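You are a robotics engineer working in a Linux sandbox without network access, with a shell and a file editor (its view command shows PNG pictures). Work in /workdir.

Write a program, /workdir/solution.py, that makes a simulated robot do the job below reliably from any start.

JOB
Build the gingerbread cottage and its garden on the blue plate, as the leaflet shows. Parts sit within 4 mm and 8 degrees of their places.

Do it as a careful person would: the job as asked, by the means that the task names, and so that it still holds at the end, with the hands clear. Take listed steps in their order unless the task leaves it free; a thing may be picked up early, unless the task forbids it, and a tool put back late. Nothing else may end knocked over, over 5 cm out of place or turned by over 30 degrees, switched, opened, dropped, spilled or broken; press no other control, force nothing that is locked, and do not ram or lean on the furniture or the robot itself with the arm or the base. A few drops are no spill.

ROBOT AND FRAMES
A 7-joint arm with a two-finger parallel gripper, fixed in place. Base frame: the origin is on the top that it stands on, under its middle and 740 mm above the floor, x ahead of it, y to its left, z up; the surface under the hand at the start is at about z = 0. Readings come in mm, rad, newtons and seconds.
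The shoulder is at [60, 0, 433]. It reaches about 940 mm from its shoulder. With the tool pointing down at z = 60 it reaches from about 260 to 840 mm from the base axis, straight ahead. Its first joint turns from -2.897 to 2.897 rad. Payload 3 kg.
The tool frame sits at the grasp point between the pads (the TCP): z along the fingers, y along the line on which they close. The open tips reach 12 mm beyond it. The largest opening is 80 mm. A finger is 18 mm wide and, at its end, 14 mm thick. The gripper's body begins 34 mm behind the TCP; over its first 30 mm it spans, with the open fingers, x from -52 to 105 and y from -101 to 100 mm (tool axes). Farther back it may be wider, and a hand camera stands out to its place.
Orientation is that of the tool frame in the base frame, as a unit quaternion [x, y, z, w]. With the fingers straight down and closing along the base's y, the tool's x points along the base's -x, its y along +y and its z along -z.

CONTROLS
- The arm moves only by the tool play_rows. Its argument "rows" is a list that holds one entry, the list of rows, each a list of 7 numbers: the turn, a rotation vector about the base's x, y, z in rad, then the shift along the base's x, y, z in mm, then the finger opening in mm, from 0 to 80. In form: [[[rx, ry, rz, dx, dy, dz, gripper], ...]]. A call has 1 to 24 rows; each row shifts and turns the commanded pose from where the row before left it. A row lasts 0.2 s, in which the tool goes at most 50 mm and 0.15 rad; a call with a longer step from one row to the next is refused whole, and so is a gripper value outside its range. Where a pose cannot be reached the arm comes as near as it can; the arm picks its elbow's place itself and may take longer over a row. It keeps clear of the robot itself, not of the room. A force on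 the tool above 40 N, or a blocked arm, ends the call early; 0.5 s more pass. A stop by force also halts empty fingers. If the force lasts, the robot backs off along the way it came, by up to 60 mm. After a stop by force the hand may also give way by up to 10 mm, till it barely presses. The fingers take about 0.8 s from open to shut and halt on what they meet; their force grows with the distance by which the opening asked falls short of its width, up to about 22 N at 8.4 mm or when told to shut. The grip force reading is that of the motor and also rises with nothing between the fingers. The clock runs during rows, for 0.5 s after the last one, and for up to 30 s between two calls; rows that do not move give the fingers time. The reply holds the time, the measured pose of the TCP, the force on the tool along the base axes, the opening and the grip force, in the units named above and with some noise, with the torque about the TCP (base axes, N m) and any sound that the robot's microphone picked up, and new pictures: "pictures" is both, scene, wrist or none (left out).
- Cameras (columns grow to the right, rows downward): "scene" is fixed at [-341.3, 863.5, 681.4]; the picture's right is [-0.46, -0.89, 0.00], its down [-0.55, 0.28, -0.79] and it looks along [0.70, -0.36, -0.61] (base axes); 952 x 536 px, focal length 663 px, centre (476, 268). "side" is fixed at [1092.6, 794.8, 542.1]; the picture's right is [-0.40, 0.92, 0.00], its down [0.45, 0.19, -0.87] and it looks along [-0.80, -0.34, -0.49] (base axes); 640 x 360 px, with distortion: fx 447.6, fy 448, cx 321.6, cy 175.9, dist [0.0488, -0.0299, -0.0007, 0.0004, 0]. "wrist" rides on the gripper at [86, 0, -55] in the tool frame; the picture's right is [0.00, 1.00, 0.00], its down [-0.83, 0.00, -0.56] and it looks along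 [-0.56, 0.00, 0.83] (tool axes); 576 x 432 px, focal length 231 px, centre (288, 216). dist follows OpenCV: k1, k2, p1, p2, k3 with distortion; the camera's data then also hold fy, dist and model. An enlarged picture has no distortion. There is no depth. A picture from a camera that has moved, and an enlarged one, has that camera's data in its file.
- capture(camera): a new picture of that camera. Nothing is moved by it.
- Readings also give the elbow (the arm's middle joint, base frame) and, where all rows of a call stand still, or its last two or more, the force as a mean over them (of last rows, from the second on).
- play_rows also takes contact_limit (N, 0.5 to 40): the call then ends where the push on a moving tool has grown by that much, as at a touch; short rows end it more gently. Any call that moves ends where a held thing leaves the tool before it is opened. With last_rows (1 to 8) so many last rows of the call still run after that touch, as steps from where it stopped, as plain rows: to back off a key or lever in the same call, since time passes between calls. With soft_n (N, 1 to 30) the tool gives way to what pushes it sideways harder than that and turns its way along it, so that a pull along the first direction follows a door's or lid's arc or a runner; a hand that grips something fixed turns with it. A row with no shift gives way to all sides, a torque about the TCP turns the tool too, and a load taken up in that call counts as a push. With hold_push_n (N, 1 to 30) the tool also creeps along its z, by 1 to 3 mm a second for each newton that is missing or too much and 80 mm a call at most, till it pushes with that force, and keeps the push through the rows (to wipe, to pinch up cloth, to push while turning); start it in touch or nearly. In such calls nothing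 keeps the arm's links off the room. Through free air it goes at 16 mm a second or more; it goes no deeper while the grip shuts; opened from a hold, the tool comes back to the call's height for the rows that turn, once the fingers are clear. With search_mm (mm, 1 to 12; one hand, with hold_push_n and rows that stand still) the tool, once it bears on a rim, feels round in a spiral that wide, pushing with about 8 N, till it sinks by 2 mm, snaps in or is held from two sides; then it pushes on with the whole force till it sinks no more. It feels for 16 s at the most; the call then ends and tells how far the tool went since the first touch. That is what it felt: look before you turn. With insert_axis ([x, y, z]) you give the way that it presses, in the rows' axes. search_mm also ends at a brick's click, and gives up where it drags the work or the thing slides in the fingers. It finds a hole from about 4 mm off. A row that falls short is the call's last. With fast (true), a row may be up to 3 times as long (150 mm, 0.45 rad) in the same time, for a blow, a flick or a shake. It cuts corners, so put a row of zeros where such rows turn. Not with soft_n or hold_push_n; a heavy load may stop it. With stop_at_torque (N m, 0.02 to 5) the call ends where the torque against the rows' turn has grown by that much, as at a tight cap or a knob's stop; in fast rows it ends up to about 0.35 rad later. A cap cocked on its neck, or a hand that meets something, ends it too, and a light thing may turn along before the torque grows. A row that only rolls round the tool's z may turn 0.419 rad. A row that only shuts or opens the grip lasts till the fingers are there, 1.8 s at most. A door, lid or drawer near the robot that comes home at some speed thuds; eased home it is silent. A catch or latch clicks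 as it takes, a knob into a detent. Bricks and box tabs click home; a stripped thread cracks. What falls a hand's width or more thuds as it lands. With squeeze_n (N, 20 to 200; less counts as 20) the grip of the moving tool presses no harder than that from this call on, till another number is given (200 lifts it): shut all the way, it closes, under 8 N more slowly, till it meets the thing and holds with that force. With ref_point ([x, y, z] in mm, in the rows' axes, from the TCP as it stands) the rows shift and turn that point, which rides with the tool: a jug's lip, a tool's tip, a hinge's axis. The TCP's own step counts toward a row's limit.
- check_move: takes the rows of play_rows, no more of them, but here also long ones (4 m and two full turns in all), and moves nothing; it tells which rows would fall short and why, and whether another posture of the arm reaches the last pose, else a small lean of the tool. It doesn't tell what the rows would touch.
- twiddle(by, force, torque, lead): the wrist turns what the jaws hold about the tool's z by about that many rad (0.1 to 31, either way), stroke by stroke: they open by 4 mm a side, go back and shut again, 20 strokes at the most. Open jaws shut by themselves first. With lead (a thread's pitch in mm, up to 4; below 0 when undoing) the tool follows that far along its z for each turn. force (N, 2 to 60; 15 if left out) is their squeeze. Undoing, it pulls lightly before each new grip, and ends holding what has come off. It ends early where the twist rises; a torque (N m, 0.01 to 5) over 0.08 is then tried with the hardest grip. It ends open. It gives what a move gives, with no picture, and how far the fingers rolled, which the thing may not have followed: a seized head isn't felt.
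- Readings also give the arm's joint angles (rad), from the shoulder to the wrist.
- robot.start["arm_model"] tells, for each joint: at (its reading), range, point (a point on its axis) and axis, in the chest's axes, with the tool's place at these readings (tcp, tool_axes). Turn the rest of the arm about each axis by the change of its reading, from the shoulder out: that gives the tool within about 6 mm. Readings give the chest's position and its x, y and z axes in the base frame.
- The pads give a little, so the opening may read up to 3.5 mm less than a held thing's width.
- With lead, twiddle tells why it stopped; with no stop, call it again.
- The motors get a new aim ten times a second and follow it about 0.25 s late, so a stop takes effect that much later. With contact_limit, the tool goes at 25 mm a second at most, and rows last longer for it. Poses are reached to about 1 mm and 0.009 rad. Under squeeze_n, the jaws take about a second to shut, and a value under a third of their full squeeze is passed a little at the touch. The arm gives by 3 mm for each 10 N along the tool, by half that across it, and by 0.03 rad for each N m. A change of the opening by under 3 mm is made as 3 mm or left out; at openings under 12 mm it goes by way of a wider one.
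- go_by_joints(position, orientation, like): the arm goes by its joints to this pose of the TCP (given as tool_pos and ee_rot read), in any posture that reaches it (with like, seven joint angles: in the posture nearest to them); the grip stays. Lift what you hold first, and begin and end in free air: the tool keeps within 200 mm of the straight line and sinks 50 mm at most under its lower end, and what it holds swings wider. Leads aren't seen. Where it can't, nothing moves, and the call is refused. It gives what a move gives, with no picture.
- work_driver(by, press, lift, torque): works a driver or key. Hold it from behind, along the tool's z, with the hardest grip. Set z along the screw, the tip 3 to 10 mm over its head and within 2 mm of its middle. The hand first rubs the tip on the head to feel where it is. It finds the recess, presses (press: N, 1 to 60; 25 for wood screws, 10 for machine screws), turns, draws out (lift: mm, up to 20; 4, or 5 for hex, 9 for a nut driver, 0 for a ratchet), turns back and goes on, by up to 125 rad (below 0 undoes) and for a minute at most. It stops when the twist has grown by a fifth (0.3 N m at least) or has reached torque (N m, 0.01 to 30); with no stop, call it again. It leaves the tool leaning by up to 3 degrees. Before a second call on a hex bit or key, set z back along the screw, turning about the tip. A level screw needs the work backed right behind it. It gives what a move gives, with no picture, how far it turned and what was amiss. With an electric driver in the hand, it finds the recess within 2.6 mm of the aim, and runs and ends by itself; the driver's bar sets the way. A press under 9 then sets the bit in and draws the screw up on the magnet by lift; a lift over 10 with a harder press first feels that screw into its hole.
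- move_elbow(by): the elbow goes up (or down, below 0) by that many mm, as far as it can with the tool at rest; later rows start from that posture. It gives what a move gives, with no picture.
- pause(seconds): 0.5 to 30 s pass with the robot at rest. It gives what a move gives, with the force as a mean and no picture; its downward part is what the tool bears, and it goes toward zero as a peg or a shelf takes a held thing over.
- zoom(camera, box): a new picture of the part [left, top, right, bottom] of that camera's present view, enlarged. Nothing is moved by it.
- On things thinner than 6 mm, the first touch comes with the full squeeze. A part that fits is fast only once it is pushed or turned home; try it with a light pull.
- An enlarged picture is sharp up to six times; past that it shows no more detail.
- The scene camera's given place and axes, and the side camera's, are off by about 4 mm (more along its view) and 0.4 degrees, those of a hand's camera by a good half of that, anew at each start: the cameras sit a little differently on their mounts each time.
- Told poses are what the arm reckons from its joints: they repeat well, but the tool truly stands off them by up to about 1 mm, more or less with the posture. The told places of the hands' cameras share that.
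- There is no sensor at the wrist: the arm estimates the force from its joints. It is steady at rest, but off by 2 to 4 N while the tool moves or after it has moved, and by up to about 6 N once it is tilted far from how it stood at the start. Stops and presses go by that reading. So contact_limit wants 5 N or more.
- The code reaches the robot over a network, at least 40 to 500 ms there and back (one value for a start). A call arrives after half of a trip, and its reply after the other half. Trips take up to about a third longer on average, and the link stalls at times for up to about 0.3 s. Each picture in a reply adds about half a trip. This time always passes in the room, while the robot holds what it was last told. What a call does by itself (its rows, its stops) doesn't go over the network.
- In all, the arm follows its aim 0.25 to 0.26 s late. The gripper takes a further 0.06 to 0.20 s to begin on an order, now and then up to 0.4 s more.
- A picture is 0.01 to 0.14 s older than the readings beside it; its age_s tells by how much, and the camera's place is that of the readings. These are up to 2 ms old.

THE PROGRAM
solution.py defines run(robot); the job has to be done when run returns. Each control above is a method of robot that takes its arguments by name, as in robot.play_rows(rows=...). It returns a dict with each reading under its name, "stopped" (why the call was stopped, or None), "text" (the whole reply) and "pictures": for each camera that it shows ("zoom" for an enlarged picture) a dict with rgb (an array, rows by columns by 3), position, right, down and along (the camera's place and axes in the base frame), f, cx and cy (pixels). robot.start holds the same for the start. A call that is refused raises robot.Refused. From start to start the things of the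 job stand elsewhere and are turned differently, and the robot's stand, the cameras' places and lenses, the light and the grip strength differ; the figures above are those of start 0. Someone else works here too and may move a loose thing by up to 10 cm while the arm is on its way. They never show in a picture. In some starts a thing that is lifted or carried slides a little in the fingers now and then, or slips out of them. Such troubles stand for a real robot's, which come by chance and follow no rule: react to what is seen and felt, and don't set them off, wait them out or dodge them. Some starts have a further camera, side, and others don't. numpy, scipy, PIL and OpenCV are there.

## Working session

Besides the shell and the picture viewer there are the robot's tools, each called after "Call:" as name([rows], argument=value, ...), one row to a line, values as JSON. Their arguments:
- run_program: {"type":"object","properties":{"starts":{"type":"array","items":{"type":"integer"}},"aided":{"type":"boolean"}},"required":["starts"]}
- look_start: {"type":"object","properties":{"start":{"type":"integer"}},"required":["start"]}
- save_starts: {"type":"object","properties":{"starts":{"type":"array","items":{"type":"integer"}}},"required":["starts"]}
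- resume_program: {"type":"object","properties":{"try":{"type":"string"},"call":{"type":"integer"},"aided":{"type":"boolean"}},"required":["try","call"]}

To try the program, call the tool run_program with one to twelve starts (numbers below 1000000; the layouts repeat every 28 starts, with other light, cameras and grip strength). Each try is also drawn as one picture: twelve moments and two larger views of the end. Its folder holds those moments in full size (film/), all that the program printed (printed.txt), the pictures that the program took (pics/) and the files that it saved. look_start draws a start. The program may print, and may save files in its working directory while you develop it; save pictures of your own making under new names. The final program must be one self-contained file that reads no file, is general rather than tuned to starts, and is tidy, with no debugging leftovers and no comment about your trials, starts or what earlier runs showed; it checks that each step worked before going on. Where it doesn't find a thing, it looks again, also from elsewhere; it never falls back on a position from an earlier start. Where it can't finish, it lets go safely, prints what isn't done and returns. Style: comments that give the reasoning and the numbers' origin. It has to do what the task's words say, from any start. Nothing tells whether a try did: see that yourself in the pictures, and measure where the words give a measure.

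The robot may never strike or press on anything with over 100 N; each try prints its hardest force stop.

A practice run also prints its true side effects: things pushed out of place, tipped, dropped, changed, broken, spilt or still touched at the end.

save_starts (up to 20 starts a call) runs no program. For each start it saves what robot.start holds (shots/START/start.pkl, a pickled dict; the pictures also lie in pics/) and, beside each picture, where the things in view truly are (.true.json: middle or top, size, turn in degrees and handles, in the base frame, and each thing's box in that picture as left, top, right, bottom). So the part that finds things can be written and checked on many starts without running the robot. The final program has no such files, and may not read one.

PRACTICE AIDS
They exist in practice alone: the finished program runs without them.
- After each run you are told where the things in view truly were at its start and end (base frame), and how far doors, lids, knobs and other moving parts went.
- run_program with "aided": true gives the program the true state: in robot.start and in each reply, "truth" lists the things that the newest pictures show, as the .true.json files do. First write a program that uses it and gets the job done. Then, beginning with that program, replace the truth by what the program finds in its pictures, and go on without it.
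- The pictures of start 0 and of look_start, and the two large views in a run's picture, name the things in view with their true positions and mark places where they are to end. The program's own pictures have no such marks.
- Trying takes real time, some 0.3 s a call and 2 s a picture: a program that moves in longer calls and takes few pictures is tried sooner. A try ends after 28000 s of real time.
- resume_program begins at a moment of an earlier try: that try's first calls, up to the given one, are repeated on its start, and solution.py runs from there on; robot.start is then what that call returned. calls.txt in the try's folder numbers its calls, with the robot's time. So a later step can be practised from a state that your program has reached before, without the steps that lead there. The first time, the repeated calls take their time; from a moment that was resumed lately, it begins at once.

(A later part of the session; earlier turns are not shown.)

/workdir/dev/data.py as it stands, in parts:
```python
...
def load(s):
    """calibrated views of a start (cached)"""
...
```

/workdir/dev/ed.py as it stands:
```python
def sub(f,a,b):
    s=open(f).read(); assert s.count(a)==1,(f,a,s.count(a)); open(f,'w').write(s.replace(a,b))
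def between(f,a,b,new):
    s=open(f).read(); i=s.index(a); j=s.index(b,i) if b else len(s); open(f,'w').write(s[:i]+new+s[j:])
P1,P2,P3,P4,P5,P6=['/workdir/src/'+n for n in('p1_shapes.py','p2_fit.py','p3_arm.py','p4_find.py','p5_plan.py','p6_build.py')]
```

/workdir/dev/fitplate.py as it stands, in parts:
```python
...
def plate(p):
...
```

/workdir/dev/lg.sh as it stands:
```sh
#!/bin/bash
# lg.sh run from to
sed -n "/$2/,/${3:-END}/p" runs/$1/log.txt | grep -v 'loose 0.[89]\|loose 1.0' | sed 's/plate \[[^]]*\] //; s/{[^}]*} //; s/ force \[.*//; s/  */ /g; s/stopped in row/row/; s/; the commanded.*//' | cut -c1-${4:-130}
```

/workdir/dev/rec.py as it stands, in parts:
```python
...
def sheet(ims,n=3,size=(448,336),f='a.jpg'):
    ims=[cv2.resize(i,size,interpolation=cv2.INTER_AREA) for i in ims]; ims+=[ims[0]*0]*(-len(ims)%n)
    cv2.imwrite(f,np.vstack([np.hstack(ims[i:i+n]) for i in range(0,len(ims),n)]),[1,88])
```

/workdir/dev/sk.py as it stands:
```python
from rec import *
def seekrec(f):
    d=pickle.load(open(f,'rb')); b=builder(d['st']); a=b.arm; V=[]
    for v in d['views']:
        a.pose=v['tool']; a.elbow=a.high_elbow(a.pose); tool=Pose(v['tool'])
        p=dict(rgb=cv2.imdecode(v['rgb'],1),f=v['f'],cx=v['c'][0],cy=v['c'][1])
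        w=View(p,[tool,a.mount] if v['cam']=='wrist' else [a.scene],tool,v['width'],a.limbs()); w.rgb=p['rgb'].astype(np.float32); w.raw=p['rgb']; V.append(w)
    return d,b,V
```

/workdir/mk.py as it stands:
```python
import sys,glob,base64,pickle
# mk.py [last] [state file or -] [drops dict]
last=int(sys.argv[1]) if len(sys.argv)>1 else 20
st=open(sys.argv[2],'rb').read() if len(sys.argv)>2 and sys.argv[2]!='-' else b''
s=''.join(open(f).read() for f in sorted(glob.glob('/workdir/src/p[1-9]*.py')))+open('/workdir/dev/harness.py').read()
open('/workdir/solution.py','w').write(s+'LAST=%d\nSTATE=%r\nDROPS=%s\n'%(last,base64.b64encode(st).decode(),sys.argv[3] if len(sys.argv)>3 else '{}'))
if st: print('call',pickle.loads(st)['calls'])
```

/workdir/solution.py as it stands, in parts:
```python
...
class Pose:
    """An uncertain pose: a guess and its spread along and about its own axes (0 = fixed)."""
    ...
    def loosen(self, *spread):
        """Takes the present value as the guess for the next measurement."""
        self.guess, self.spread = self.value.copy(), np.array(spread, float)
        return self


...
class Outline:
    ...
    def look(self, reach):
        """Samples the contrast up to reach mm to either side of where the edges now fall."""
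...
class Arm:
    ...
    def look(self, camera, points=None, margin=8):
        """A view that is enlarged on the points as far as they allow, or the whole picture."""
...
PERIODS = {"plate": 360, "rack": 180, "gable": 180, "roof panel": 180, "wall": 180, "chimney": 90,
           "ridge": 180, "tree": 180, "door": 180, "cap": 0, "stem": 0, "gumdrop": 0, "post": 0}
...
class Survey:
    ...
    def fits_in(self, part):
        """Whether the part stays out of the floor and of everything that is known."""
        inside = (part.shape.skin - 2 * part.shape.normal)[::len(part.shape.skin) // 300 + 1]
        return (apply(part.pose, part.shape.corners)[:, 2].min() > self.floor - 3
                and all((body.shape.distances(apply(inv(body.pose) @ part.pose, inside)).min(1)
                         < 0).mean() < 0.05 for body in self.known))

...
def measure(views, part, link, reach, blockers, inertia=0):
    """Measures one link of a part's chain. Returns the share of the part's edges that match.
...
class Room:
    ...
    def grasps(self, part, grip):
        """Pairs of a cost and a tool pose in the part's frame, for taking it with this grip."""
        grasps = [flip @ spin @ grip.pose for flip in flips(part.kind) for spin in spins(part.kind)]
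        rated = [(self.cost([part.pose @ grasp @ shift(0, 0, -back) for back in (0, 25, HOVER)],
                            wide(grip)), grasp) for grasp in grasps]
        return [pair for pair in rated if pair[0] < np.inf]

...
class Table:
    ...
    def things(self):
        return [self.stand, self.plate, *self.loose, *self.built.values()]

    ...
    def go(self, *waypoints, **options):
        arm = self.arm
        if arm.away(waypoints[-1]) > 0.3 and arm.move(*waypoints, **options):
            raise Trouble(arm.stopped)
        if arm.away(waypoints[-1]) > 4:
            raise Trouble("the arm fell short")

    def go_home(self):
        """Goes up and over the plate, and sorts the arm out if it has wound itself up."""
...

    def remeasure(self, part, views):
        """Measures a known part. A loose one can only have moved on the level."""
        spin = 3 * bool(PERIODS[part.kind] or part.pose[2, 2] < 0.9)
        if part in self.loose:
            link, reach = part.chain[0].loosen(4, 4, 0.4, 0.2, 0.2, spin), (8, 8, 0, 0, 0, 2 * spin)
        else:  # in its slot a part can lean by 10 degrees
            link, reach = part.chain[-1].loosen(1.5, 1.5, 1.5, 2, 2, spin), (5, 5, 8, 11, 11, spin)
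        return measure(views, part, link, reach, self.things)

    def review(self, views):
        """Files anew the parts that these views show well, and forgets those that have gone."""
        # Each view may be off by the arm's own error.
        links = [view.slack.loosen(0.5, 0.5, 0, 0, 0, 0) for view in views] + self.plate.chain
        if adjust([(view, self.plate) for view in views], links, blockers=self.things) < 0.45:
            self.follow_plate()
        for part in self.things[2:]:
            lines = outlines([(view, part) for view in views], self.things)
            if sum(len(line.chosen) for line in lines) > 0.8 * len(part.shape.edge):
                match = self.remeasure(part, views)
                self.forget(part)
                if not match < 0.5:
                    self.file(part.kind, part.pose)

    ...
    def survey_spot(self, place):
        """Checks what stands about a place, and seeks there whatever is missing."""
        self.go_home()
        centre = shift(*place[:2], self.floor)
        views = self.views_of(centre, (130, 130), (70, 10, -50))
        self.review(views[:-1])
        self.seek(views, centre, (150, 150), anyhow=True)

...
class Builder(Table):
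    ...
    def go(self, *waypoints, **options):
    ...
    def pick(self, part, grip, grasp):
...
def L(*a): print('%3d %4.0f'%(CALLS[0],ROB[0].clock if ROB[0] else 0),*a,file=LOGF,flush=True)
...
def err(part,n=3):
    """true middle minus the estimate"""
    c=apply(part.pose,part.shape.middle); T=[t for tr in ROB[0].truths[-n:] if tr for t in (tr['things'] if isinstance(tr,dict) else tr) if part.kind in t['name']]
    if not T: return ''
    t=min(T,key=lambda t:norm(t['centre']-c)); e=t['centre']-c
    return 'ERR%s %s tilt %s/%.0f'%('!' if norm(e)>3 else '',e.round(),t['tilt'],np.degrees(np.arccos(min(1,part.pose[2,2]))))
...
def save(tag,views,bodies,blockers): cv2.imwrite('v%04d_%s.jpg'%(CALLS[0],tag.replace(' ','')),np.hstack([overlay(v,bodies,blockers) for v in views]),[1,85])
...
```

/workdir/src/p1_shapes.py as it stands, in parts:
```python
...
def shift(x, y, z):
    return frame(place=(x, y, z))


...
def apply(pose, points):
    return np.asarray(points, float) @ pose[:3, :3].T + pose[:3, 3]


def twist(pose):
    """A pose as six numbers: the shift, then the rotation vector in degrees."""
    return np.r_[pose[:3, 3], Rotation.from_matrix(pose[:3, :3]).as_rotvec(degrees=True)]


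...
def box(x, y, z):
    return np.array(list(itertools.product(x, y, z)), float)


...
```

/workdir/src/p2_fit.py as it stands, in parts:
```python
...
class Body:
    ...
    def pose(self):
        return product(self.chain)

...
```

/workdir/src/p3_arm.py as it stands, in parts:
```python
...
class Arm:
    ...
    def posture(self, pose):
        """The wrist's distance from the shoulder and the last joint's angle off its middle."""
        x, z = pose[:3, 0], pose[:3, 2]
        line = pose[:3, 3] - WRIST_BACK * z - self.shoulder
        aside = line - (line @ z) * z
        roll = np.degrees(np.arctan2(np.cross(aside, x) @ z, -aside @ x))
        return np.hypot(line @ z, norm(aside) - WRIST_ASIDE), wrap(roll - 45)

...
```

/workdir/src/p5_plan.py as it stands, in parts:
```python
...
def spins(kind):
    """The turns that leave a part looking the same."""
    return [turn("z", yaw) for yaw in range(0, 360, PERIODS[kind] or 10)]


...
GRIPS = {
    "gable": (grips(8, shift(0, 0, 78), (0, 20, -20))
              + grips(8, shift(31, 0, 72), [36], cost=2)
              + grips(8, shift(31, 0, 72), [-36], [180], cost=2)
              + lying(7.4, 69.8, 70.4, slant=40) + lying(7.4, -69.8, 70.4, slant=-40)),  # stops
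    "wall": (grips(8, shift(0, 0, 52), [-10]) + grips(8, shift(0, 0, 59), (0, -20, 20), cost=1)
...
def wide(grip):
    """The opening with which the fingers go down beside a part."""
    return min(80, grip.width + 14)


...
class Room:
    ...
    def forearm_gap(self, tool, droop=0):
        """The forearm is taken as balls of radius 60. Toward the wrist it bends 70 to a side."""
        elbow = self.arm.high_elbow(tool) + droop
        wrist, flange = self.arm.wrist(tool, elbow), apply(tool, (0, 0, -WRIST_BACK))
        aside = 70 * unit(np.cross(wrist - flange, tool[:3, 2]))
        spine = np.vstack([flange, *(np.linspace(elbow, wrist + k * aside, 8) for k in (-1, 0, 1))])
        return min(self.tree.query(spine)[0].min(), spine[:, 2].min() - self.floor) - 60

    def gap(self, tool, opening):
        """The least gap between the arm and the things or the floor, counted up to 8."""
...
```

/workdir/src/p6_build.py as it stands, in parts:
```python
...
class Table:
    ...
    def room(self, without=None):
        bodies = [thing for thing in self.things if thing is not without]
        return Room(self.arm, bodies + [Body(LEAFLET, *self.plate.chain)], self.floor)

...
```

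Call:
resume_program(try="041_start25", call=149, aided=true)

```text
start 25: the program ran to its end; ended at 349 s after 95 calls; force stops 0; side effects: none; picture: runs/042_start25/film.png
truly, at the start (base frame, mm): cottage plate middle [574.0, 78.0, 28.0], turned 135.0 degrees; gingerbread gable middle [707.0, -121.0, 67.0], turned 135.0 degrees; gingerbread gable middle [672.0, -156.0, 67.0], turned 135.0 degrees; gingerbread wall middle [778.0, -50.0, 46.0], turned 135.0 degrees; gingerbread wall middle [743.0, -85.0, 46.0], turned 135.0 degrees; gingerbread roof panel middle [376.0, 213.0, 42.0], turned 135.0 degrees; gingerbread roof panel middle [341.0, 178.0, 42.0], turned 135.0 degrees; wafer ridge middle [688.0, 191.0, 23.0], turned -135.0 degrees; orange gumdrop middle [550.0, 294.0, 17.0], turned 135.0 degrees; orange gumdrop middle [511.0, 333.0, 17.0], turned 135.0 degrees; orange gumdrop middle [473.0, 372.0, 17.0], turned 135.0 degrees; biscuit door middle [447.0, 283.0, 39.0], turned 135.0 degrees; biscuit tree middle [436.0, 224.0, 53.0], turned 135.0 degrees; biscuit tree middle [388.0, 272.0, 53.0], turned 135.0 degrees; fudge chimney middle [260.0, 274.0, 71.0], turned 135.0 degrees; peppermint post middle [909.0, -68.0, 28.0], turned 135.0 degrees
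truly, at the end (base frame, mm): cottage plate middle [574.0, 78.0, 28.0], turned 135.0 degrees; gingerbread gable middle [533.0, 36.0, 70.0], turned 135.0 degrees; gingerbread gable middle [603.0, -166.0, 17.0], turned 134.0 degrees; gingerbread wall middle [778.0, -50.0, 46.0], turned 135.0 degrees; gingerbread wall middle [743.0, -85.0, 46.0], turned 135.0 degrees; gingerbread roof panel middle [376.0, 213.0, 42.0], turned 135.0 degrees; gingerbread roof panel middle [341.0, 178.0, 42.0], turned 135.0 degrees; wafer ridge middle [688.0, 191.0, 23.0], turned -135.0 degrees; orange gumdrop middle [550.0, 294.0, 17.0], turned 135.0 degrees; orange gumdrop middle [511.0, 333.0, 17.0], turned 135.0 degrees; orange gumdrop middle [473.0, 372.0, 17.0], turned 135.0 degrees; biscuit door middle [447.0, 283.0, 39.0], turned 135.0 degrees; biscuit tree middle [436.0, 224.0, 53.0], turned 135.0 degrees; biscuit tree middle [388.0, 272.0, 53.0], turned 135.0 degrees; fudge chimney middle [260.0, 274.0, 71.0], turned 135.0 degrees; peppermint post middle [909.0, -68.0, 28.0], turned 135.0 degrees
T 1 none can be reached; T 1 none can be reached; T 1 none can be reached; T 1 none can be reached; T 1 none can be reached; T 1 none can be reached; T 1 none can be reached; FAILED the gable cannot be put in its place
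built 1
```

```bash
cd /workdir; dev/lg.sh 042_start25 'STEP 1' END 170 | head -8; ls runs/042_start25/v*seek* | head -2; cd dev; export OMP_NUM_THREADS=1; cat > t.py <<'E'
from sk import *
import glob
d,b,V=seekrec(sorted(glob.glob('../runs/042_start25/s0*.pkl'))[0]); p=[p for p in b.loose if p.kind=='gable'][0]; room=b.room(p)
print(twist(inv(b.plate.pose)@p.pose),apply(inv(b.plate.pose)@p.pose,[(69.8,0,70.4),(-69.8,0,70.4),(0,0,108),(52,0,0),(-52,0,0)]))
for i,g in enumerate(GRIPS['gable']):
    for sp in spins('gable'):
        T=p.pose@sp@g.pose
        if T[2,2]<-.3: print(i,'lean %.0f'%np.degrees(np.arccos(-T[2,2])),[round(room.gap(T@shift(0,0,-k),wide(g)),1) for k in(0,25,60)],'arm %.0f'%room.forearm_gap(T),np.round(b.arm.posture(T)),'tip',(apply(T,box((-5,5),(-25,25),[12]))[:,2].min()-b.floor).round(1))
sheet([v.raw[...,::-1] for v in V[:3]])
E
python3 t.py
```

```text
149 219 STEP 1 gable real 103 [ 0.4 0.1 -0.2 2.4 0. 0.6 1. ]
150 223 TROUBLE gable none can be reached [ -0.6 -1.2 243.4]
162 235 review dropped unbuilt [] rid 0.94 0/0 tre 0.92 1/0 gab 0.93 1/0
162 235 seek 0 missing [] 0s
162 235 STEP 1 gable real 117 [ 0.3 0.1 -0.1 2.4 0. 0.6 1. ]
163 241 TROUBLE gable none can be reached [ -0.6 -0.3 243.4]
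175 252 review dropped unbuilt [] rid 0.93 0/0 tre 0.89 0/0 gab 0.93 0/0
175 252 seek 0 missing [] 0s
runs/042_start25/v0162_seek.jpg
runs/042_start25/v0175_seek.jpg
[-196.37   97.     10.23   -1.32  135.75  116.36] [[-265.71  166.74   -2.3 ]
 [-126.15  166.41    1.25]
 [-195.7   203.73   -6.27]
 [-248.35   97.13    8.91]
 [-144.39   96.88   11.56]]
5 lean 9 [np.float64(-1.9), np.float64(1.4), np.float64(1.7)] arm -2 [450. 162.] tip 4.9
6 lean 19 [np.float64(4.7), np.float64(8.0), np.float64(8.0)] arm 31 [519. 156.] tip 4.3
7 lean 42 [np.float64(-11.2), np.float64(-22.1), np.float64(-13.1)] arm -11 [ 417. -159.] tip 4.3
8 lean 9 [np.float64(-1.9), np.float64(1.4), np.float64(1.7)] arm -2 [450. -18.] tip 4.9
9 lean 31 [np.float64(-18.2), np.float64(-19.5), np.float64(-17.3)] arm 9 [419.  -0.] tip 4.1
10 lean 31 [np.float64(6.8), np.float64(8.0), np.float64(8.0)] arm 57 [561. -25.] tip 4.1
11 lean 9 [np.float64(-28.2), np.float64(-28.3), np.float64(-16.1)] arm -28 [ 567. -113.] tip 2.4
12 lean 17 [np.float64(5.0), np.float64(8.0), np.float64(8.0)] arm 7 [ 553. -132.] tip 1.9
13 lean 44 [np.float64(-46.4), np.float64(-42.0), np.float64(-41.7)] arm -46 [628. -97.] tip 2.0
14 lean 9 [np.float64(-28.2), np.float64(-28.3), np.float64(-16.1)] arm -28 [567.  67.] tip 2.4
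15 lean 32 [np.float64(-39.7), np.float64(-46.2), np.float64(-46.9)] arm -40 [603.  79.] tip 1.7
16 lean 29 [np.float64(4.7), np.float64(8.0), np.float64(8.0)] arm 49 [554.  38.] tip 1.7
```

View /workdir/dev/a.jpg

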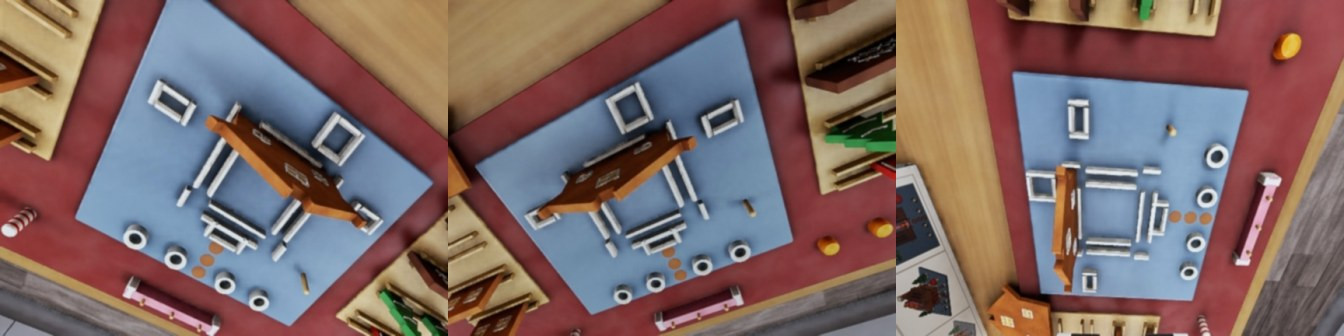

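```bash
cd /workdir/dev; export OMP_NUM_THREADS=1; python3 - <<'E'
from ed import *
between(P6,"    def remeasure(self","    def review",'''    def remeasure(self, part, views):
        """Measures a known part. One that stands loose can only have moved on the level."""
        spin = 3 * bool(PERIODS[part.kind] or part.pose[2, 2] < 0.9)
        if part in self.loose:
            tilt = 0.2 if part.pose[2, 2] > 0.99 else 2
            link = part.chain[0].loosen(4, 4, 0.3 + tilt / 2, tilt, tilt, spin)
            reach = (8, 8, 0, 0, 0, 2 * spin)
        else:  # in its slot a part can lean by 10 degrees
            link, reach = part.chain[-1].loosen(1.5, 1.5, 1.5, 2, 2, spin), (5, 5, 8, 11, 11, spin)
        return measure(views, part, link, reach, self.things)

''')
sub(P4,"[:, 2].min() > self.floor - 3\n","[:, 2].min() > self.floor - 10\n")
sub(P4,'"""Whether the part stays out of the floor and of everything that is known."""','"""Whether the part stays out of the table, 8 under the mat\'s top, and of all known things."""')
E
cd ..; python3 mk.py 2 dev/state.pkl; cat >> solution.py <<'E'
def build(b):
    part=[p for p in b.loose if p.kind=='gable'][0]; b.survey_spot(apply(part.pose,part.shape.middle)); part=[p for p in b.loose if p.kind=='gable'][0]; L(err(part))
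    room=b.room(part); o=sorted([(c,i,g) for i in(10,16) for c,g in room.grasps(part,GRIPS['gable'][i])],key=lambda x:x[0]); L([x[:2] for x in o])
    b.go_home(); b.pick(part,GRIPS['gable'][o[0][1]],o[0][2]); a=b.arm
    for k in range(5):
        b.go(shift(0,0,25)@a.pose,speed=10); p=b.load.part(Pose(a.pose)); c=apply(a.pose,box((-70,70),(-70,70),(-10,110))); V=[a.look('wrist'),a.look('scene',c,20)]
        L(' up',err(p,2),a.width,a.force); save('up',V,[p],[])
    b.leave=lambda:0
Builder.build=build
E
```

```text
call 149
```

Call:
resume_program(try="041_start25", call=149, aided=true)

```text
start 25: the program ran to its end; ended at 261 s after 24 calls; force stops 0; side effects: none; picture: runs/043_start25/film.png
truly, at the start (base frame, mm): cottage plate middle [574.0, 78.0, 28.0], turned 135.0 degrees; gingerbread gable middle [707.0, -121.0, 67.0], turned 135.0 degrees; gingerbread gable middle [672.0, -156.0, 67.0], turned 135.0 degrees; gingerbread wall middle [778.0, -50.0, 46.0], turned 135.0 degrees; gingerbread wall middle [743.0, -85.0, 46.0], turned 135.0 degrees; gingerbread roof panel middle [376.0, 213.0, 42.0], turned 135.0 degrees; gingerbread roof panel middle [341.0, 178.0, 42.0], turned 135.0 degrees; wafer ridge middle [688.0, 191.0, 23.0], turned -135.0 degrees; orange gumdrop middle [550.0, 294.0, 17.0], turned 135.0 degrees; orange gumdrop middle [511.0, 333.0, 17.0], turned 135.0 degrees; orange gumdrop middle [473.0, 372.0, 17.0], turned 135.0 degrees; biscuit door middle [447.0, 283.0, 39.0], turned 135.0 degrees; biscuit tree middle [436.0, 224.0, 53.0], turned 135.0 degrees; biscuit tree middle [388.0, 272.0, 53.0], turned 135.0 degrees; fudge chimney middle [260.0, 274.0, 71.0], turned 135.0 degrees; peppermint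 post middle [909.0, -68.0, 28.0], turned 135.0 degrees
truly, at the end (base frame, mm): cottage plate middle [574.0, 78.0, 28.0], turned 135.0 degrees; gingerbread gable middle [533.0, 36.0, 70.0], turned 135.0 degrees; gingerbread gable middle [604.0, -166.0, 17.0], turned 132.0 degrees; gingerbread wall middle [778.0, -50.0, 46.0], turned 135.0 degrees; gingerbread wall middle [743.0, -85.0, 46.0], turned 135.0 degrees; gingerbread roof panel middle [376.0, 213.0, 42.0], turned 135.0 degrees; gingerbread roof panel middle [341.0, 178.0, 42.0], turned 135.0 degrees; wafer ridge middle [688.0, 191.0, 23.0], turned -135.0 degrees; orange gumdrop middle [550.0, 294.0, 17.0], turned 135.0 degrees; orange gumdrop middle [511.0, 333.0, 17.0], turned 135.0 degrees; orange gumdrop middle [473.0, 372.0, 17.0], turned 135.0 degrees; biscuit door middle [447.0, 283.0, 39.0], turned 135.0 degrees; biscuit tree middle [436.0, 224.0, 53.0], turned 135.0 degrees; biscuit tree middle [388.0, 272.0, 53.0], turned 135.0 degrees; fudge chimney middle [260.0, 274.0, 71.0], turned 135.0 degrees; peppermint post middle [909.0, -68.0, 28.0], turned 135.0 degrees
FAILED stopped in row 5: the force on the tool changed by as much as was asked; the commanded pose now lies on the row's line, as far along as the tool got
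built 1
```

```bash
cd /workdir; ls; wc -l src/*; ls runs | tail -8; cat runs/043_start25/printed.txt | tail -40
```

```text
dev
mk.py
old
pics
runs
shots
solution.py
src
start0
   309 src/p1_shapes.py
   243 src/p2_fit.py
   233 src/p3_arm.py
   402 src/p4_find.py
   232 src/p5_plan.py
   559 src/p6_build.py
    12 src/p7_run.py
  1990 total
036_start5
037_start5
038_start5
039_start5
040_start5
041_start25
042_start25
043_start25
FAILED stopped in row 5: the force on the tool changed by as much as was asked; the commanded pose now lies on the row's line, as far along as the tool got
built 1
```

```bash
cd /workdir; cat src/p1*.py src/p2*.py
```

```text
"""Build the gingerbread cottage and its garden on the blue plate.

The kit's parts are known as solid models. They are found by colour, measured by fitting the
models' edges to pictures, and carried in the leaflet's order. Each part is measured again
before the grasp, in the fingers, and in its place. Units are mm, degrees, N and s.
"""
import collections
import contextlib
import functools
import itertools
from typing import NamedTuple

import cv2
import numpy as np
from numpy.linalg import inv, norm
from scipy.ndimage import maximum_filter1d
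from scipy.spatial import ConvexHull, KDTree
from scipy.spatial.transform import Rotation


# ---------------------------------------------------------------------------------------------
# Poses are 4 x 4 matrices.

def frame(rotation=np.eye(3), place=(0, 0, 0)):
    """One pose, or an array of them for an array of rotations."""
    pose = np.tile(np.eye(4), (*rotation.shape[:-2], 1, 1))
    pose[..., :3, :3], pose[..., :3, 3] = rotation, place
    return pose


def shift(x, y, z):
    return frame(place=(x, y, z))


def turn(axis, degrees):
    return frame(Rotation.from_euler(axis, degrees, degrees=True).as_matrix())


def apply(pose, points):
    return np.asarray(points, float) @ pose[:3, :3].T + pose[:3, 3]


def twist(pose):
    """A pose as six numbers: the shift, then the rotation vector in degrees."""
    return np.r_[pose[:3, 3], Rotation.from_matrix(pose[:3, :3]).as_rotvec(degrees=True)]


def untwist(six):
    return frame(Rotation.from_rotvec(six[..., 3:], degrees=True).as_matrix(), six[..., :3])


def at_height(pose, z):
    return shift(0, 0, z - pose[2, 3]) @ pose


def heading(vector):
    return np.degrees(np.arctan2(vector[1], vector[0]))


def wrap(degrees):
    return (degrees + 180) % 360 - 180


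def unit(vectors):
    return vectors / np.maximum(norm(vectors, axis=-1, keepdims=True), 1e-9)


# ---------------------------------------------------------------------------------------------
# Shapes are unions of convex solids, each given by its colour and its corner points.

def box(x, y, z):
    return np.array(list(itertools.product(x, y, z)), float)


def slab(outline, y=(-4, 4)):
    """A prism over an outline in x and z. All the biscuits are 8 thick."""
    return np.array([(x, side, z) for x, z in outline for side in y], float)


def lathe(profile, x=0, y=0, sides=20):
    """A round solid about an upright axis, from (radius, height) pairs."""
    angles = np.arange(sides) * 2 * np.pi / sides
    return np.array([(x + r * np.cos(a), y + r * np.sin(a), z)
                     for r, z in profile for a in angles])


def both_sides(outline):
    return [outline, [(-x, z) for x, z in outline]]


class Shape:
    """Holds a model's bounding planes, points along its edges and points on its skin."""

    def __init__(self, solids, spacing=2.0, bevel=0.0):
        self.colours = [colour for colour, _ in solids]
        self.solids = [points for _, points in solids]
        self.corners = np.vstack(self.solids)
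        self.middle = (self.corners.min(0) + self.corners.max(0)) / 2
        self.radius = norm(self.corners - self.middle, axis=1).max()
        hulls = [ConvexHull(points) for points in self.solids]
        faces = [np.unique(hull.equations.round(4), axis=0) for hull in hulls]
        self.planes = np.vstack(faces)
        self.starts = np.cumsum([0] + [len(f) for f in faces[:-1]])
        edges = self._outside(np.vstack([self._edges(k, hull, spacing)
                                         for k, hull in enumerate(hulls)]))
        self.edge, self.tangent = edges[:, 1:4], edges[:, 4:7]
        self.face_a, self.face_b = edges[:, 7:10], edges[:, 10:13]
        self.edge_colour = np.array(self.colours)[edges[:, 0].astype(int)]
        self.bevel = (bevel * ((self.face_a * self.face_b).sum(1) < 0.3)
                      * (self.edge_colour != "window"))
        self.line = np.unique(edges[:, 0] + 1j * edges[:, 13], return_inverse=True)[1]
        self.direction = (np.abs(self.tangent) > 0.5) @ (1, 2, 4)  # alike for like directions
        skin = self._outside(np.vstack([self._skin(k, hull, spacing)
                                        for k, hull in enumerate(hulls)]))
        self.skin, self.normal = skin[:, 1:4], skin[:, 4:7]
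        self.skin_colour = np.array(self.colours)[skin[:, 0].astype(int)]

    @staticmethod
    def _edges(index, hull, spacing):
        rows = []
        normals = hull.equations[:, :3]
        for i, corner in itertools.product(range(len(normals)), range(3)):
            j = hull.neighbors[i, corner]
            if j > i and normals[i] @ normals[j] < 0.9999:
                a, b = hull.points[np.delete(hull.simplices[i], corner)]
                count = max(1, int(norm(b - a) / spacing))
                rows += [[index, *(a + (b - a) * (k + 0.5) / count), *unit(b - a),
                          *normals[i], *normals[j], len(rows)] for k in range(count)]
        return np.array(rows)

    @staticmethod
    def _skin(index, hull, spacing):
        random = np.random.default_rng(index)
        triangles = hull.points[hull.simplices]
        sides = triangles[:, 1:] - triangles[:, :1]
        area = norm(np.cross(sides[:, 0], sides[:, 1]), axis=1) / 2
        count = int(area.sum() / (2 * spacing ** 2)) + 1
        chosen = random.choice(len(area), count, p=area / area.sum())
        points = (random.dirichlet((1, 1, 1), count)[:, :, None] * triangles[chosen]).sum(1)
        return np.c_[np.full(count, index), points, hull.equations[chosen, :3]]

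    def _outside(self, rows):
        """Drops the points that lie on a seam or inside another solid of this shape."""
        depth = self.distances(rows[:, 1:4])
        depth[np.arange(len(rows)), rows[:, 0].astype(int)] = 1
        return rows[depth.min(1) > 0.05]

    def distances(self, points):
        """From each point to each solid: negative inside, and never too large outside."""
        heights = points @ self.planes[:, :3].T + self.planes[:, 3]
        return np.maximum.reduceat(heights, self.starts, axis=1)

    def lines(self, eye):
        """How surely each edge point shows a line to this eye: 1 on a rim, 0.4 on a crease."""
        to_eye = unit(eye - self.edge)
        a, b = (self.face_a * to_eye).sum(1), (self.face_b * to_eye).sum(1)
        # Faces that meet at under 45 degrees show no line, and faces seen edge-on a double one.
        crease = ((self.face_a * self.face_b).sum(1) < 0.7) & (np.minimum(a, b) > 0.15)
        return np.where(a * b < 0, 1.0, 0.4 * crease)

    def bevelled(self, eye):
        """The edge points, moved to where the bevels make the edges appear to this eye."""
        a, b = (((face * (eye - self.edge)).sum(1) ** 2)[:, None]
                for face in (self.face_a, self.face_b))
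        return self.edge - self.bevel[:, None] * (a * self.face_a + b * self.face_b) / (a + b + 1e-9)

    def hides(self, points, eye, margin=-0.1):
        """Which points are behind this shape, grown by margin, as seen from eye."""
        hidden = np.zeros(len(points), bool)
        rays = unit(eye - points)
        near = norm(np.cross(self.middle - points, rays), axis=1) < self.radius + margin + 1
        if near.any():
            planes = self.planes.astype(np.float32)
            heights = points[near].astype(np.float32) @ planes[:, :3].T + (planes[:, 3] - margin)
            slopes = rays[near].astype(np.float32) @ planes[:, :3].T + 1e-9
            crossing = -heights / slopes
            enter = np.maximum.reduceat(np.where(slopes < 0, crossing, 0), self.starts, axis=1)
            leave = np.minimum.reduceat(np.where(slopes > 0, crossing, 1e9), self.starts, axis=1)
            before_eye = enter < norm(eye - points[near], axis=1)[:, None]
            hidden[near] = ((leave > enter + 0.2) & (leave > 0.8) & before_eye).any(1)
        return hidden


# ---------------------------------------------------------------------------------------------
# The kit, as measured in enlarged pictures. A part's origin is the middle of its foot. The
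# plate's origin is the middle of its top, with x to the right and y to the back in the leaflet.

PLATE_HALF, PLATE_THICKNESS, RACK_THICKNESS = (133.8, 112.1), 8, 5
GABLE_Y = (59, -27)                   # back and front slot
WALL_X, HOUSE_Y = 44, 16
DOOR_AT, CHIMNEY_AT, PEG_AT = (0, -41), (30, 92), (98, -40)
TREES_AT = ((100, 50), (-100, 40))
POSTS_AT = ((-75, -93), (-30, -93), (30, -93), (75, -93))
EAVE = (60.5, 65)                     # x and z of the corner between a gable's slope and its stop
ROOF_LEAN = 50                        # of a laid roof panel, from upright
NOTCH_Z, RIDGE_HEIGHT, RIDGE_PEG_PITCH, STEM_HEIGHT = 96, 20, 36, 22
TALLEST = 134                         # the gumdrops on the ridge


def rails(x, y, across, half_gap, half_length):
    """Two rails, 12 high, with a lead-in on the sides that face each other."""
    profile = [(half_gap + out, z) for out, z in [(0, 0), (4.8, 0), (4.8, 12), (2, 12), (0, 9)]]
    axes = [0, 1, 2] if across == "x" else [1, 0, 2]
    return [slab(outline, (-half_length, half_length))[:, axes] + (x, y, 0)
            for outline in both_sides(profile)]


def plate_solids():
    icing = [lathe([(11.2, 0), (11.2, 12)], *at) for at in POSTS_AT]
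    for y in GABLE_Y:
        icing += rails(0, y, "y", 4.8, 31.8) + rails(0, y, "x", 52.8, 9.5)
    for x in (-WALL_X, WALL_X):
        icing += rails(x, HOUSE_Y, "x", 4.8, 28)
    for at, half_x, half_y in [(DOOR_AT, 15.8, 4.8), (CHIMNEY_AT, 10.8, 10.8),
                               (TREES_AT[0], 11.8, 4.8), (TREES_AT[1], 11.8, 4.8)]:
        icing += rails(*at, "y", half_y, half_x) + rails(*at, "x", half_x, half_y + 4.8)
    return ([("blue", box(*np.outer(PLATE_HALF, (-1, 1)), (-PLATE_THICKNESS, 0))),
             ("wood", lathe([(3, 0), (3, 30.5), (2, 32)], *PEG_AT, 12))]
            + [("orange", lathe([(8.1, 0), (8.1, 0.3)], 0, y)) for y in (-63, -82, -101)]
            + [("white", solid) for solid in icing])


def rack_solids():
    return ([("wood", box((-62, 62), (-90, 90), (0, RACK_THICKNESS)))]
            + [("wood", rail + (0, 0, RACK_THICKNESS))
               for y in (-75, -25, 25, 75) for rail in rails(0, y, "y", 4.8, 50)])


def window(x, z, half_width, half_height):
    return "window", box((x - half_width, x + half_width), (-4.7, 4.7),
                         (z - half_height, z + half_height))


def gable_solids():
    outlines = [[(-52, 0), (52, 0), (52, 47), (-52, 47)],
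                [(-52, 47), (52, 47), (52, 72.2), (23.7, 96), (-23.7, 96), (-52, 72.2)]]
    for outline in ([(7, 96), (23.7, 96), (9.4, 108), (8.4, 108), (7, 105)],
                    [(52, 47), (66.2, 60.9), EAVE, (52, 72.2)],
                    [EAVE, (66.2, 60.9), (72, 66.6), (66.1, 71.6)]):
        outlines += both_sides(outline)
    return ([("ginger", slab(outline)) for outline in outlines]
            + [window(0, 71.5, 9.6, 9.1), window(-29, 33.4, 7.6, 7.1), window(29, 33.4, 7.6, 7.1)])


def tree_solids():
    tiers = [(11, 0, 11, 18), (24, 18, 10, 41), (18, 41, 6.5, 61), (12, 61, 0.6, 80)]
    return [("green", slab([(-a, low), (a, low), (b, high), (-b, high)]))
            for a, low, b, high in tiers]


def door_solids():
    arch = [(15 * np.cos(a), 36 + 15 * np.sin(a)) for a in np.linspace(0, np.pi, 11)]
    return [("red", slab([(-15, 0), (15, 0)] + arch))]


def ridge_solids():
    return ([("pink", box((-49, 49), (-6, 6), (0, RIDGE_HEIGHT)))]
            + [("white", box((49 * s, 58 * s), (-9, 9), (0, RIDGE_HEIGHT))) for s in (-1, 1)]
            + [("wood", lathe([(2.4, RIDGE_HEIGHT), (2.4, 28), (1.5, 29)], k * RIDGE_PEG_PITCH, 0, 8))
               for k in (-1, 0, 1)])


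def post_solids():
    """The red bands stand a little proud, so that their borders count as edges."""
    bands = [0, 3.5, 7.4, 12.9, 16.8, 22.4, 26.3, 31.8, 35.7, 40]
    return [(("white", "red")[k % 2], lathe([(5.7 + k % 2 / 10, z) for z in (low, high)], sides=16))
            for k, (low, high) in enumerate(zip(bands, bands[1:]))]


PLATE, RACK = Shape(plate_solids(), 3.0), Shape(rack_solids(), 3.0)
SHAPES = {
    "plate": PLATE,
    "rack": RACK,
    "gable": Shape(gable_solids(), bevel=0.8),
    "wall": Shape([("ginger", box((-38.3, 38.3), (-4, 4), (0, 66.2))),
                   window(-17, 37.5, 9.8, 9), window(17, 37.5, 9.8, 9)], bevel=1.0),
    "roof panel": Shape([("brown", box((-60.2, 60.2), (-4, 4), (0, 58)))], bevel=0.8),
    "ridge": Shape(ridge_solids(), 1.5, bevel=0.6),
    "gumdrop": Shape([("orange", lathe([(9, 0), (9, 9), (8, 15), (4, 18)]))], 1.0),
    "chimney": Shape([("fudge", box((-10, 10), (-10, 10), (0, 119))),
                      ("white", box((-11.8, 11.8), (-11.8, 11.8), (119, 126)))], bevel=1.2),
    "door": Shape(door_solids(), 1.5, bevel=0.7),
    "tree": Shape(tree_solids(), 1.5, bevel=0.5),
    "post": Shape(post_solids(), 1.0),
    "stem": Shape([("cream", lathe([(10, 0), (10, STEM_HEIGHT)]))], 1.0),
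    "cap": Shape([("red", lathe([(18, 0), (18, 10), (14.5, 17), (6.5, 21)], sides=24))], 1.5),
}

# The hand in the tool frame, measured in side views. A finger is given with its pad's face
# at y = 0. The pads have a V-groove along z and one along x, which cross 3 beyond the TCP.
PAD_OUTLINE = [(-9, -6), (9, -6), (9, 8), (5, 12), (-5, 12), (-9, 8)]
FINGER = Shape([("black", slab(PAD_OUTLINE, (0, 9.5))), ("white", slab(PAD_OUTLINE, (9.5, 14.3))),
                ("white", np.vstack([box((-9, 9), (8, 15.5), [-6]), box((-9, 9), (17, 26), [-22])])),
                ("white", box((-10.5, 10.5), (12, 26), (-37, -22)))], 1.0)
HAND = Shape([("white", box((-20, 20), (-102, 102), (-115, -35))),            # body
              ("black", box((-53, -30), (-17, 17), (-82, -37))),              # box behind it
              ("black", slab([(79, -66), (97, -43), (108, -62), (91, -86)], (-14, 14))),  # camera
              ("black", slab([(28, -85), (28, -101), (86, -80), (80, -66)], (-6, 6))),    # its arm
              ("white", lathe([(48, -260), (48, -100)], sides=12))], 5.0)     # wrist
# The upper arm or the forearm, from its first joint, with room for its bends.
LIMB = Shape([("white", lathe([(50, -70), (95, -30), (95, 390), (50, 440)], sides=8))], 30.0)
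WRIST = Shape([("white", lathe([(50, -105), (115, -55), (115, 55), (50, 105)], sides=8))], 30.0)
# The room that is left to the leaflet on its easel behind the mat, in the plate's frame.
LEAFLET = Shape([("white", apply(shift(-190, 220, -16) @ turn("z", 101),
                                 slab([(-5, 0), (180, 0), (180, 290), (120, 290)], (-215, 215))))],
                8.0)
# The slab that the robot is bolted to and the pole on it, in the base frame.
STAND = Shape([("black", box((-205, 150), (-135, 215), (70, 100))),
               ("black", lathe([(25, 100), (25, 400)], -160, 165, 8))], 8.0)


# ---------------------------------------------------------------------------------------------
# Measuring: uncertain poses are adjusted till the models' edges lie on the pictures' edges.

class Pose:
    """An uncertain pose: a guess and its spread along and about its own axes (0 = fixed)."""

    def __init__(self, guess, spread=(0,) * 6):
        self.value, self.guess = guess.copy(), guess.copy()
        self.spread = np.array(spread, float)

    def loosen(self, *spread):
        """Takes the present value as the guess for the next measurement."""
        self.guess, self.spread = self.value.copy(), np.array(spread, float)
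        return self


def product(chain):
    pose = np.eye(4)
    for link in chain:
        pose = pose @ link.value
    return pose


class Body:
    """A shape at the end of a chain of poses that begins at the robot's base."""

    def __init__(self, shape, *chain):
        self.shape, self.chain = shape, list(chain)

    @property
    def pose(self):
        return product(self.chain)

    def hides(self, points, eye, margin=-0.1):
        back = inv(self.pose)
        return self.shape.hides(apply(back, points), apply(back, eye), margin)


class Part(Body):
    def __init__(self, kind, *chain):
        super().__init__(SHAPES[kind], *chain)
        self.kind = kind


class View:
    """A picture, its camera's chain of poses, and the hand as it stood at that moment."""

    def __init__(self, picture, camera, tool, opening, limbs=()):
        self.rgb = cv2.GaussianBlur(picture["rgb"].astype(np.float32), (0, 0), 0.8)
        self.f, self.centre = picture["f"], np.array([picture["cx"], picture["cy"]])
        self.size = np.array(self.rgb.shape[1::-1])
        self.slack = Pose(np.eye(4))  # lets this one picture shift against the others
        self.camera, self.tool = [*camera, self.slack], tool
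        self.fingers = [Body(FINGER, tool, Pose(turn("z", a) @ shift(0, opening / 2, 0)))
                        for a in (0, 180)]
        self.hand = self.fingers + [Body(HAND, tool), *limbs] * (tool not in camera)

    @property
    def eye(self):
        return product(self.camera)[:3, 3]

    def project(self, points):
        local = apply(inv(product(self.camera)), points)
        depth = np.maximum(local[..., 2], 1)
        return local[..., :2] / depth[..., None] * self.f + self.centre, depth

    def shows(self, points, blockers):
        """Which points are in the picture and behind neither the hand nor a blocker."""
        pixels, depth = self.project(points)
        shown = (depth > 20) & (pixels > 4).all(1) & (pixels < self.size - 4).all(1)
        for body, margin in [(b, -0.1) for b in blockers] + [(b, 0.0) for b in self.hand]:
            shown[shown] = ~body.hides(points[shown], self.eye, margin)
        return shown

    def sample(self, pixels, image=None):
        """The image at an array of pixel places with two leading axes."""
        pixels = (pixels - 0.5).astype(np.float32)
        return cv2.remap(self.rgb if image is None else image, pixels[..., 0], pixels[..., 1],
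                         cv2.INTER_LINEAR, borderMode=cv2.BORDER_REPLICATE)


class Outline:
    """The edges of one body that one view shows, with the picture's contrast across them."""

    STEP = 0.5  # px between the contrast's samples

    def __init__(self, view, body, blockers):
        shape, pose = body.shape, body.pose
        eye = apply(inv(pose), view.eye)
        trust = shape.lines(eye)
        chosen = np.flatnonzero(trust)
        chosen = chosen[view.shows(apply(pose, shape.edge[chosen]), {body, *blockers})]
        self.view, self.body, self.chosen, self.trust = view, body, chosen, trust[chosen]
        self.local = shape.bevelled(eye)[chosen]

    def look(self, reach):
        """Samples the contrast up to reach mm to either side of where the edges now fall."""
        view, pose = self.view, self.body.pose
        self.points = apply(pose, self.local)
        pixels, depth = view.project(self.points)
        ahead = self.points + 0.1 * self.body.shape.tangent[self.chosen] @ pose[:3, :3].T
        along = unit(view.project(ahead)[0] - pixels)
        across = along[:, ::-1] * (-1, 1)
        self.scale = view.f / np.median(depth)
        self.reach = max(reach * self.scale, 2.0)
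        count = int(self.reach / self.STEP) + 2
        offsets = np.arange(-count - 2, count + 3) * self.STEP
        line = pixels[:, None] + offsets[:, None] * across[:, None]
        strip = sum(view.sample(line + k * along[:, None]) for k in (-2, 0, 2)) / 3
        # Dividing by the brightness's root lets edges in the shade count like lit ones.
        self.contrast = (norm(strip[:, 4:] - strip[:, :-4], axis=2)
                         / np.sqrt(strip[:, 2:-2].max(2) / 128 + 0.15))
        self.offsets = offsets[2:-2]
        sideways = (across * (pixels - view.centre)).sum(1) / view.f
        self.gradient = (np.c_[across, -sideways] * (view.f / depth)[:, None]
                         @ product(view.camera)[:3, :3].T)

    def slopes(self, link):
        """How many px each edge point moves across its edge for each of the link's six axes."""
        total = np.zeros((len(self.points), 6))
        for chain, sign in ((self.body.chain, 1), (self.view.camera, -1)):
            if link in chain:
                pose = product(chain[:chain.index(link) + 1])
                gradient = self.gradient @ pose[:3, :3]
                lever = np.cross(apply(inv(pose), self.points), gradient) * np.pi / 180
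                total += sign * np.c_[gradient, lever]
        return total

    def swell(self):
        """How many px each edge point moves across its edge if the body grows by 1 mm."""
        shape = self.body.shape
        outward = unit(shape.face_a + shape.face_b)[self.chosen] @ self.body.pose[:3, :3].T
        return (self.gradient * outward).sum(1)

    def peaks(self):
        """The offset in px of the likeliest edge near each point, and its contrast."""
        left, middle, right = self.contrast[:, :-2], self.contrast[:, 1:-1], self.contrast[:, 2:]
        offsets = self.offsets[1:-1]
        merit = (np.minimum(middle, 50) * (middle >= left) * (middle > right)
                 * np.exp(-(offsets / self.reach) ** 2))
        best = (np.arange(len(merit)), merit.argmax(1))
        bend = np.minimum(left[best] - 2 * middle[best] + right[best], -1e-6)
        fine = np.clip((left[best] - right[best]) / (2 * bend), -1, 1) * self.STEP
        return offsets[best[1]] + fine, middle[best] * (merit[best] > 0)


def outlines(sights, blockers):
    found = [Outline(view, body, blockers) for view, body in sights]
    return [outline for outline in found if len(outline.chosen) >= 5]


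def hunt(sights, link, reach, blockers=()):
    """Moves one link to where most edges match, out of many trials within twice its spread."""
    lines = outlines(sights, blockers)
    if not lines:
        return
    random = np.random.default_rng(0)
    for line in lines:
        line.look(reach)
    slopes = [line.slopes(link) for line in lines]
    seeds = np.zeros((1, 6))
    for size in (2.0, 0.5, 0.15):
        trials = np.vstack([seeds, seeds[random.integers(len(seeds), size=2500)]
                            + random.uniform(-size, size, (2500, 6)) * link.spread])
        score = np.zeros(len(trials))
        for line, slope in zip(lines, slopes):
            some = slice(None, None, len(slope) // 250 + 1)
            merit = (line.contrast / (line.contrast + 20))[some].astype(np.float32)
            blur = max(1.0, size * reach * line.scale / line.STEP / 30)
            merit = cv2.GaussianBlur(merit, (2 * int(3 * blur) + 1, 1), blur)
            merit = (merit - merit.mean(1, keepdims=True)) * line.trust[some, None]
            column = np.rint((trials @ slope[some].T - line.offsets[0]) / line.STEP).astype(int)
            column = np.clip(column, 0, len(line.offsets) - 1)
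            score += merit[np.arange(len(merit)), column].sum(1) * some.step
        seeds = trials[np.argsort(-score)[:12]]
    link.value = link.value @ untwist(seeds[0])


def adjust(sights, links, reaches=(2.5, 2, 1.5, 1.2, 1, 1), blockers=()):
    """Least squares over the links, with edges sought within each reach (mm) in turn.

    Sights are (view, body) pairs. Returns the share of the edges that were found in place,
    and leaves each link's remaining uncertainty in its attribute doubt.
    """
    spread = np.concatenate([link.spread for link in links])
    free = spread > 0
    lines, stiffness = [], np.diag(spread[free] ** -2)
    for number, reach in enumerate(reaches):
        if number % 3 == 0:
            lines = outlines(sights, blockers)
        drift = np.concatenate([twist(inv(link.guess) @ link.value) for link in links])
        stiffness = np.diag(spread[free] ** -2)
        pull = -stiffness @ drift[free]
        for line in lines:
            line.look(reach)
            offset, contrast = line.peaks()
            # A point is good to 0.2 mm and 0.7 px, and all the points of an edge share an error
            # of 0.3 mm. So a long edge does not outweigh a short one.
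            weight = (line.trust * np.clip((contrast - 6) / 20, 0, 1)
                      / (1 + (offset / (0.4 * line.reach)) ** 2) ** 2
                      / (0.5 + (0.2 * line.scale) ** 2))
            edge = line.body.shape.line[line.chosen]
            weight /= 1 + np.bincount(edge, weight)[edge] * (0.3 * line.scale) ** 2
            slopes = np.hstack([line.slopes(link) for link in links])[:, free]
            # Shading makes a thing look 0.3 mm stouter or leaner all round. That is solved for
            # and left out, or it would be taken for a change of distance.
            swell = line.swell()
            shared = slopes.T @ (weight * swell)
            share = shared / (weight @ swell ** 2 + 0.3 ** -2)
            stiffness += slopes.T @ (slopes * weight[:, None]) - np.outer(share, shared)
            pull += slopes.T @ (weight * offset) - share * (weight @ (swell * offset))
        step = np.zeros(len(spread))
        step[free] = np.linalg.solve(stiffness, pull)
        for link, six in zip(links, step.reshape(-1, 6)):
            link.value = link.value @ untwist(six)
    doubt = np.zeros(len(spread))
    doubt[free] = np.sqrt(np.diag(inv(stiffness)))
    for link, six in zip(links, doubt.reshape(-1, 6)):
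        link.doubt = six
    return support(lines)


def tally(lines):
    """For all the edge points: a weight, and from 0 to 1 how closely a clear edge lies there.

    Long edges match however far a part has slid along them, so the short ones count more.
    """
    weights, hits = [np.zeros(0)], [np.zeros(0)]
    for line in lines:
        line.look(1.5)
        offset, contrast = line.peaks()
        direction, trust = line.body.shape.direction[line.chosen], np.sqrt(line.trust)
        weights.append(trust / np.sqrt(np.bincount(direction, trust)[direction] + 2))
        hits.append(np.exp(-offset ** 2 / (1 + (0.45 * line.scale) ** 2)) * np.clip(contrast / 8 - 0.5, 0, 1))
    return np.concatenate(weights), np.concatenate(hits)


def support(lines):
    """The share of the edges that are found in place, or nan if too few of them show."""
    weights, hits = tally(lines)
    return weights @ (hits > 0.2) / weights.sum() if weights.sum() > 4 else np.nan
```

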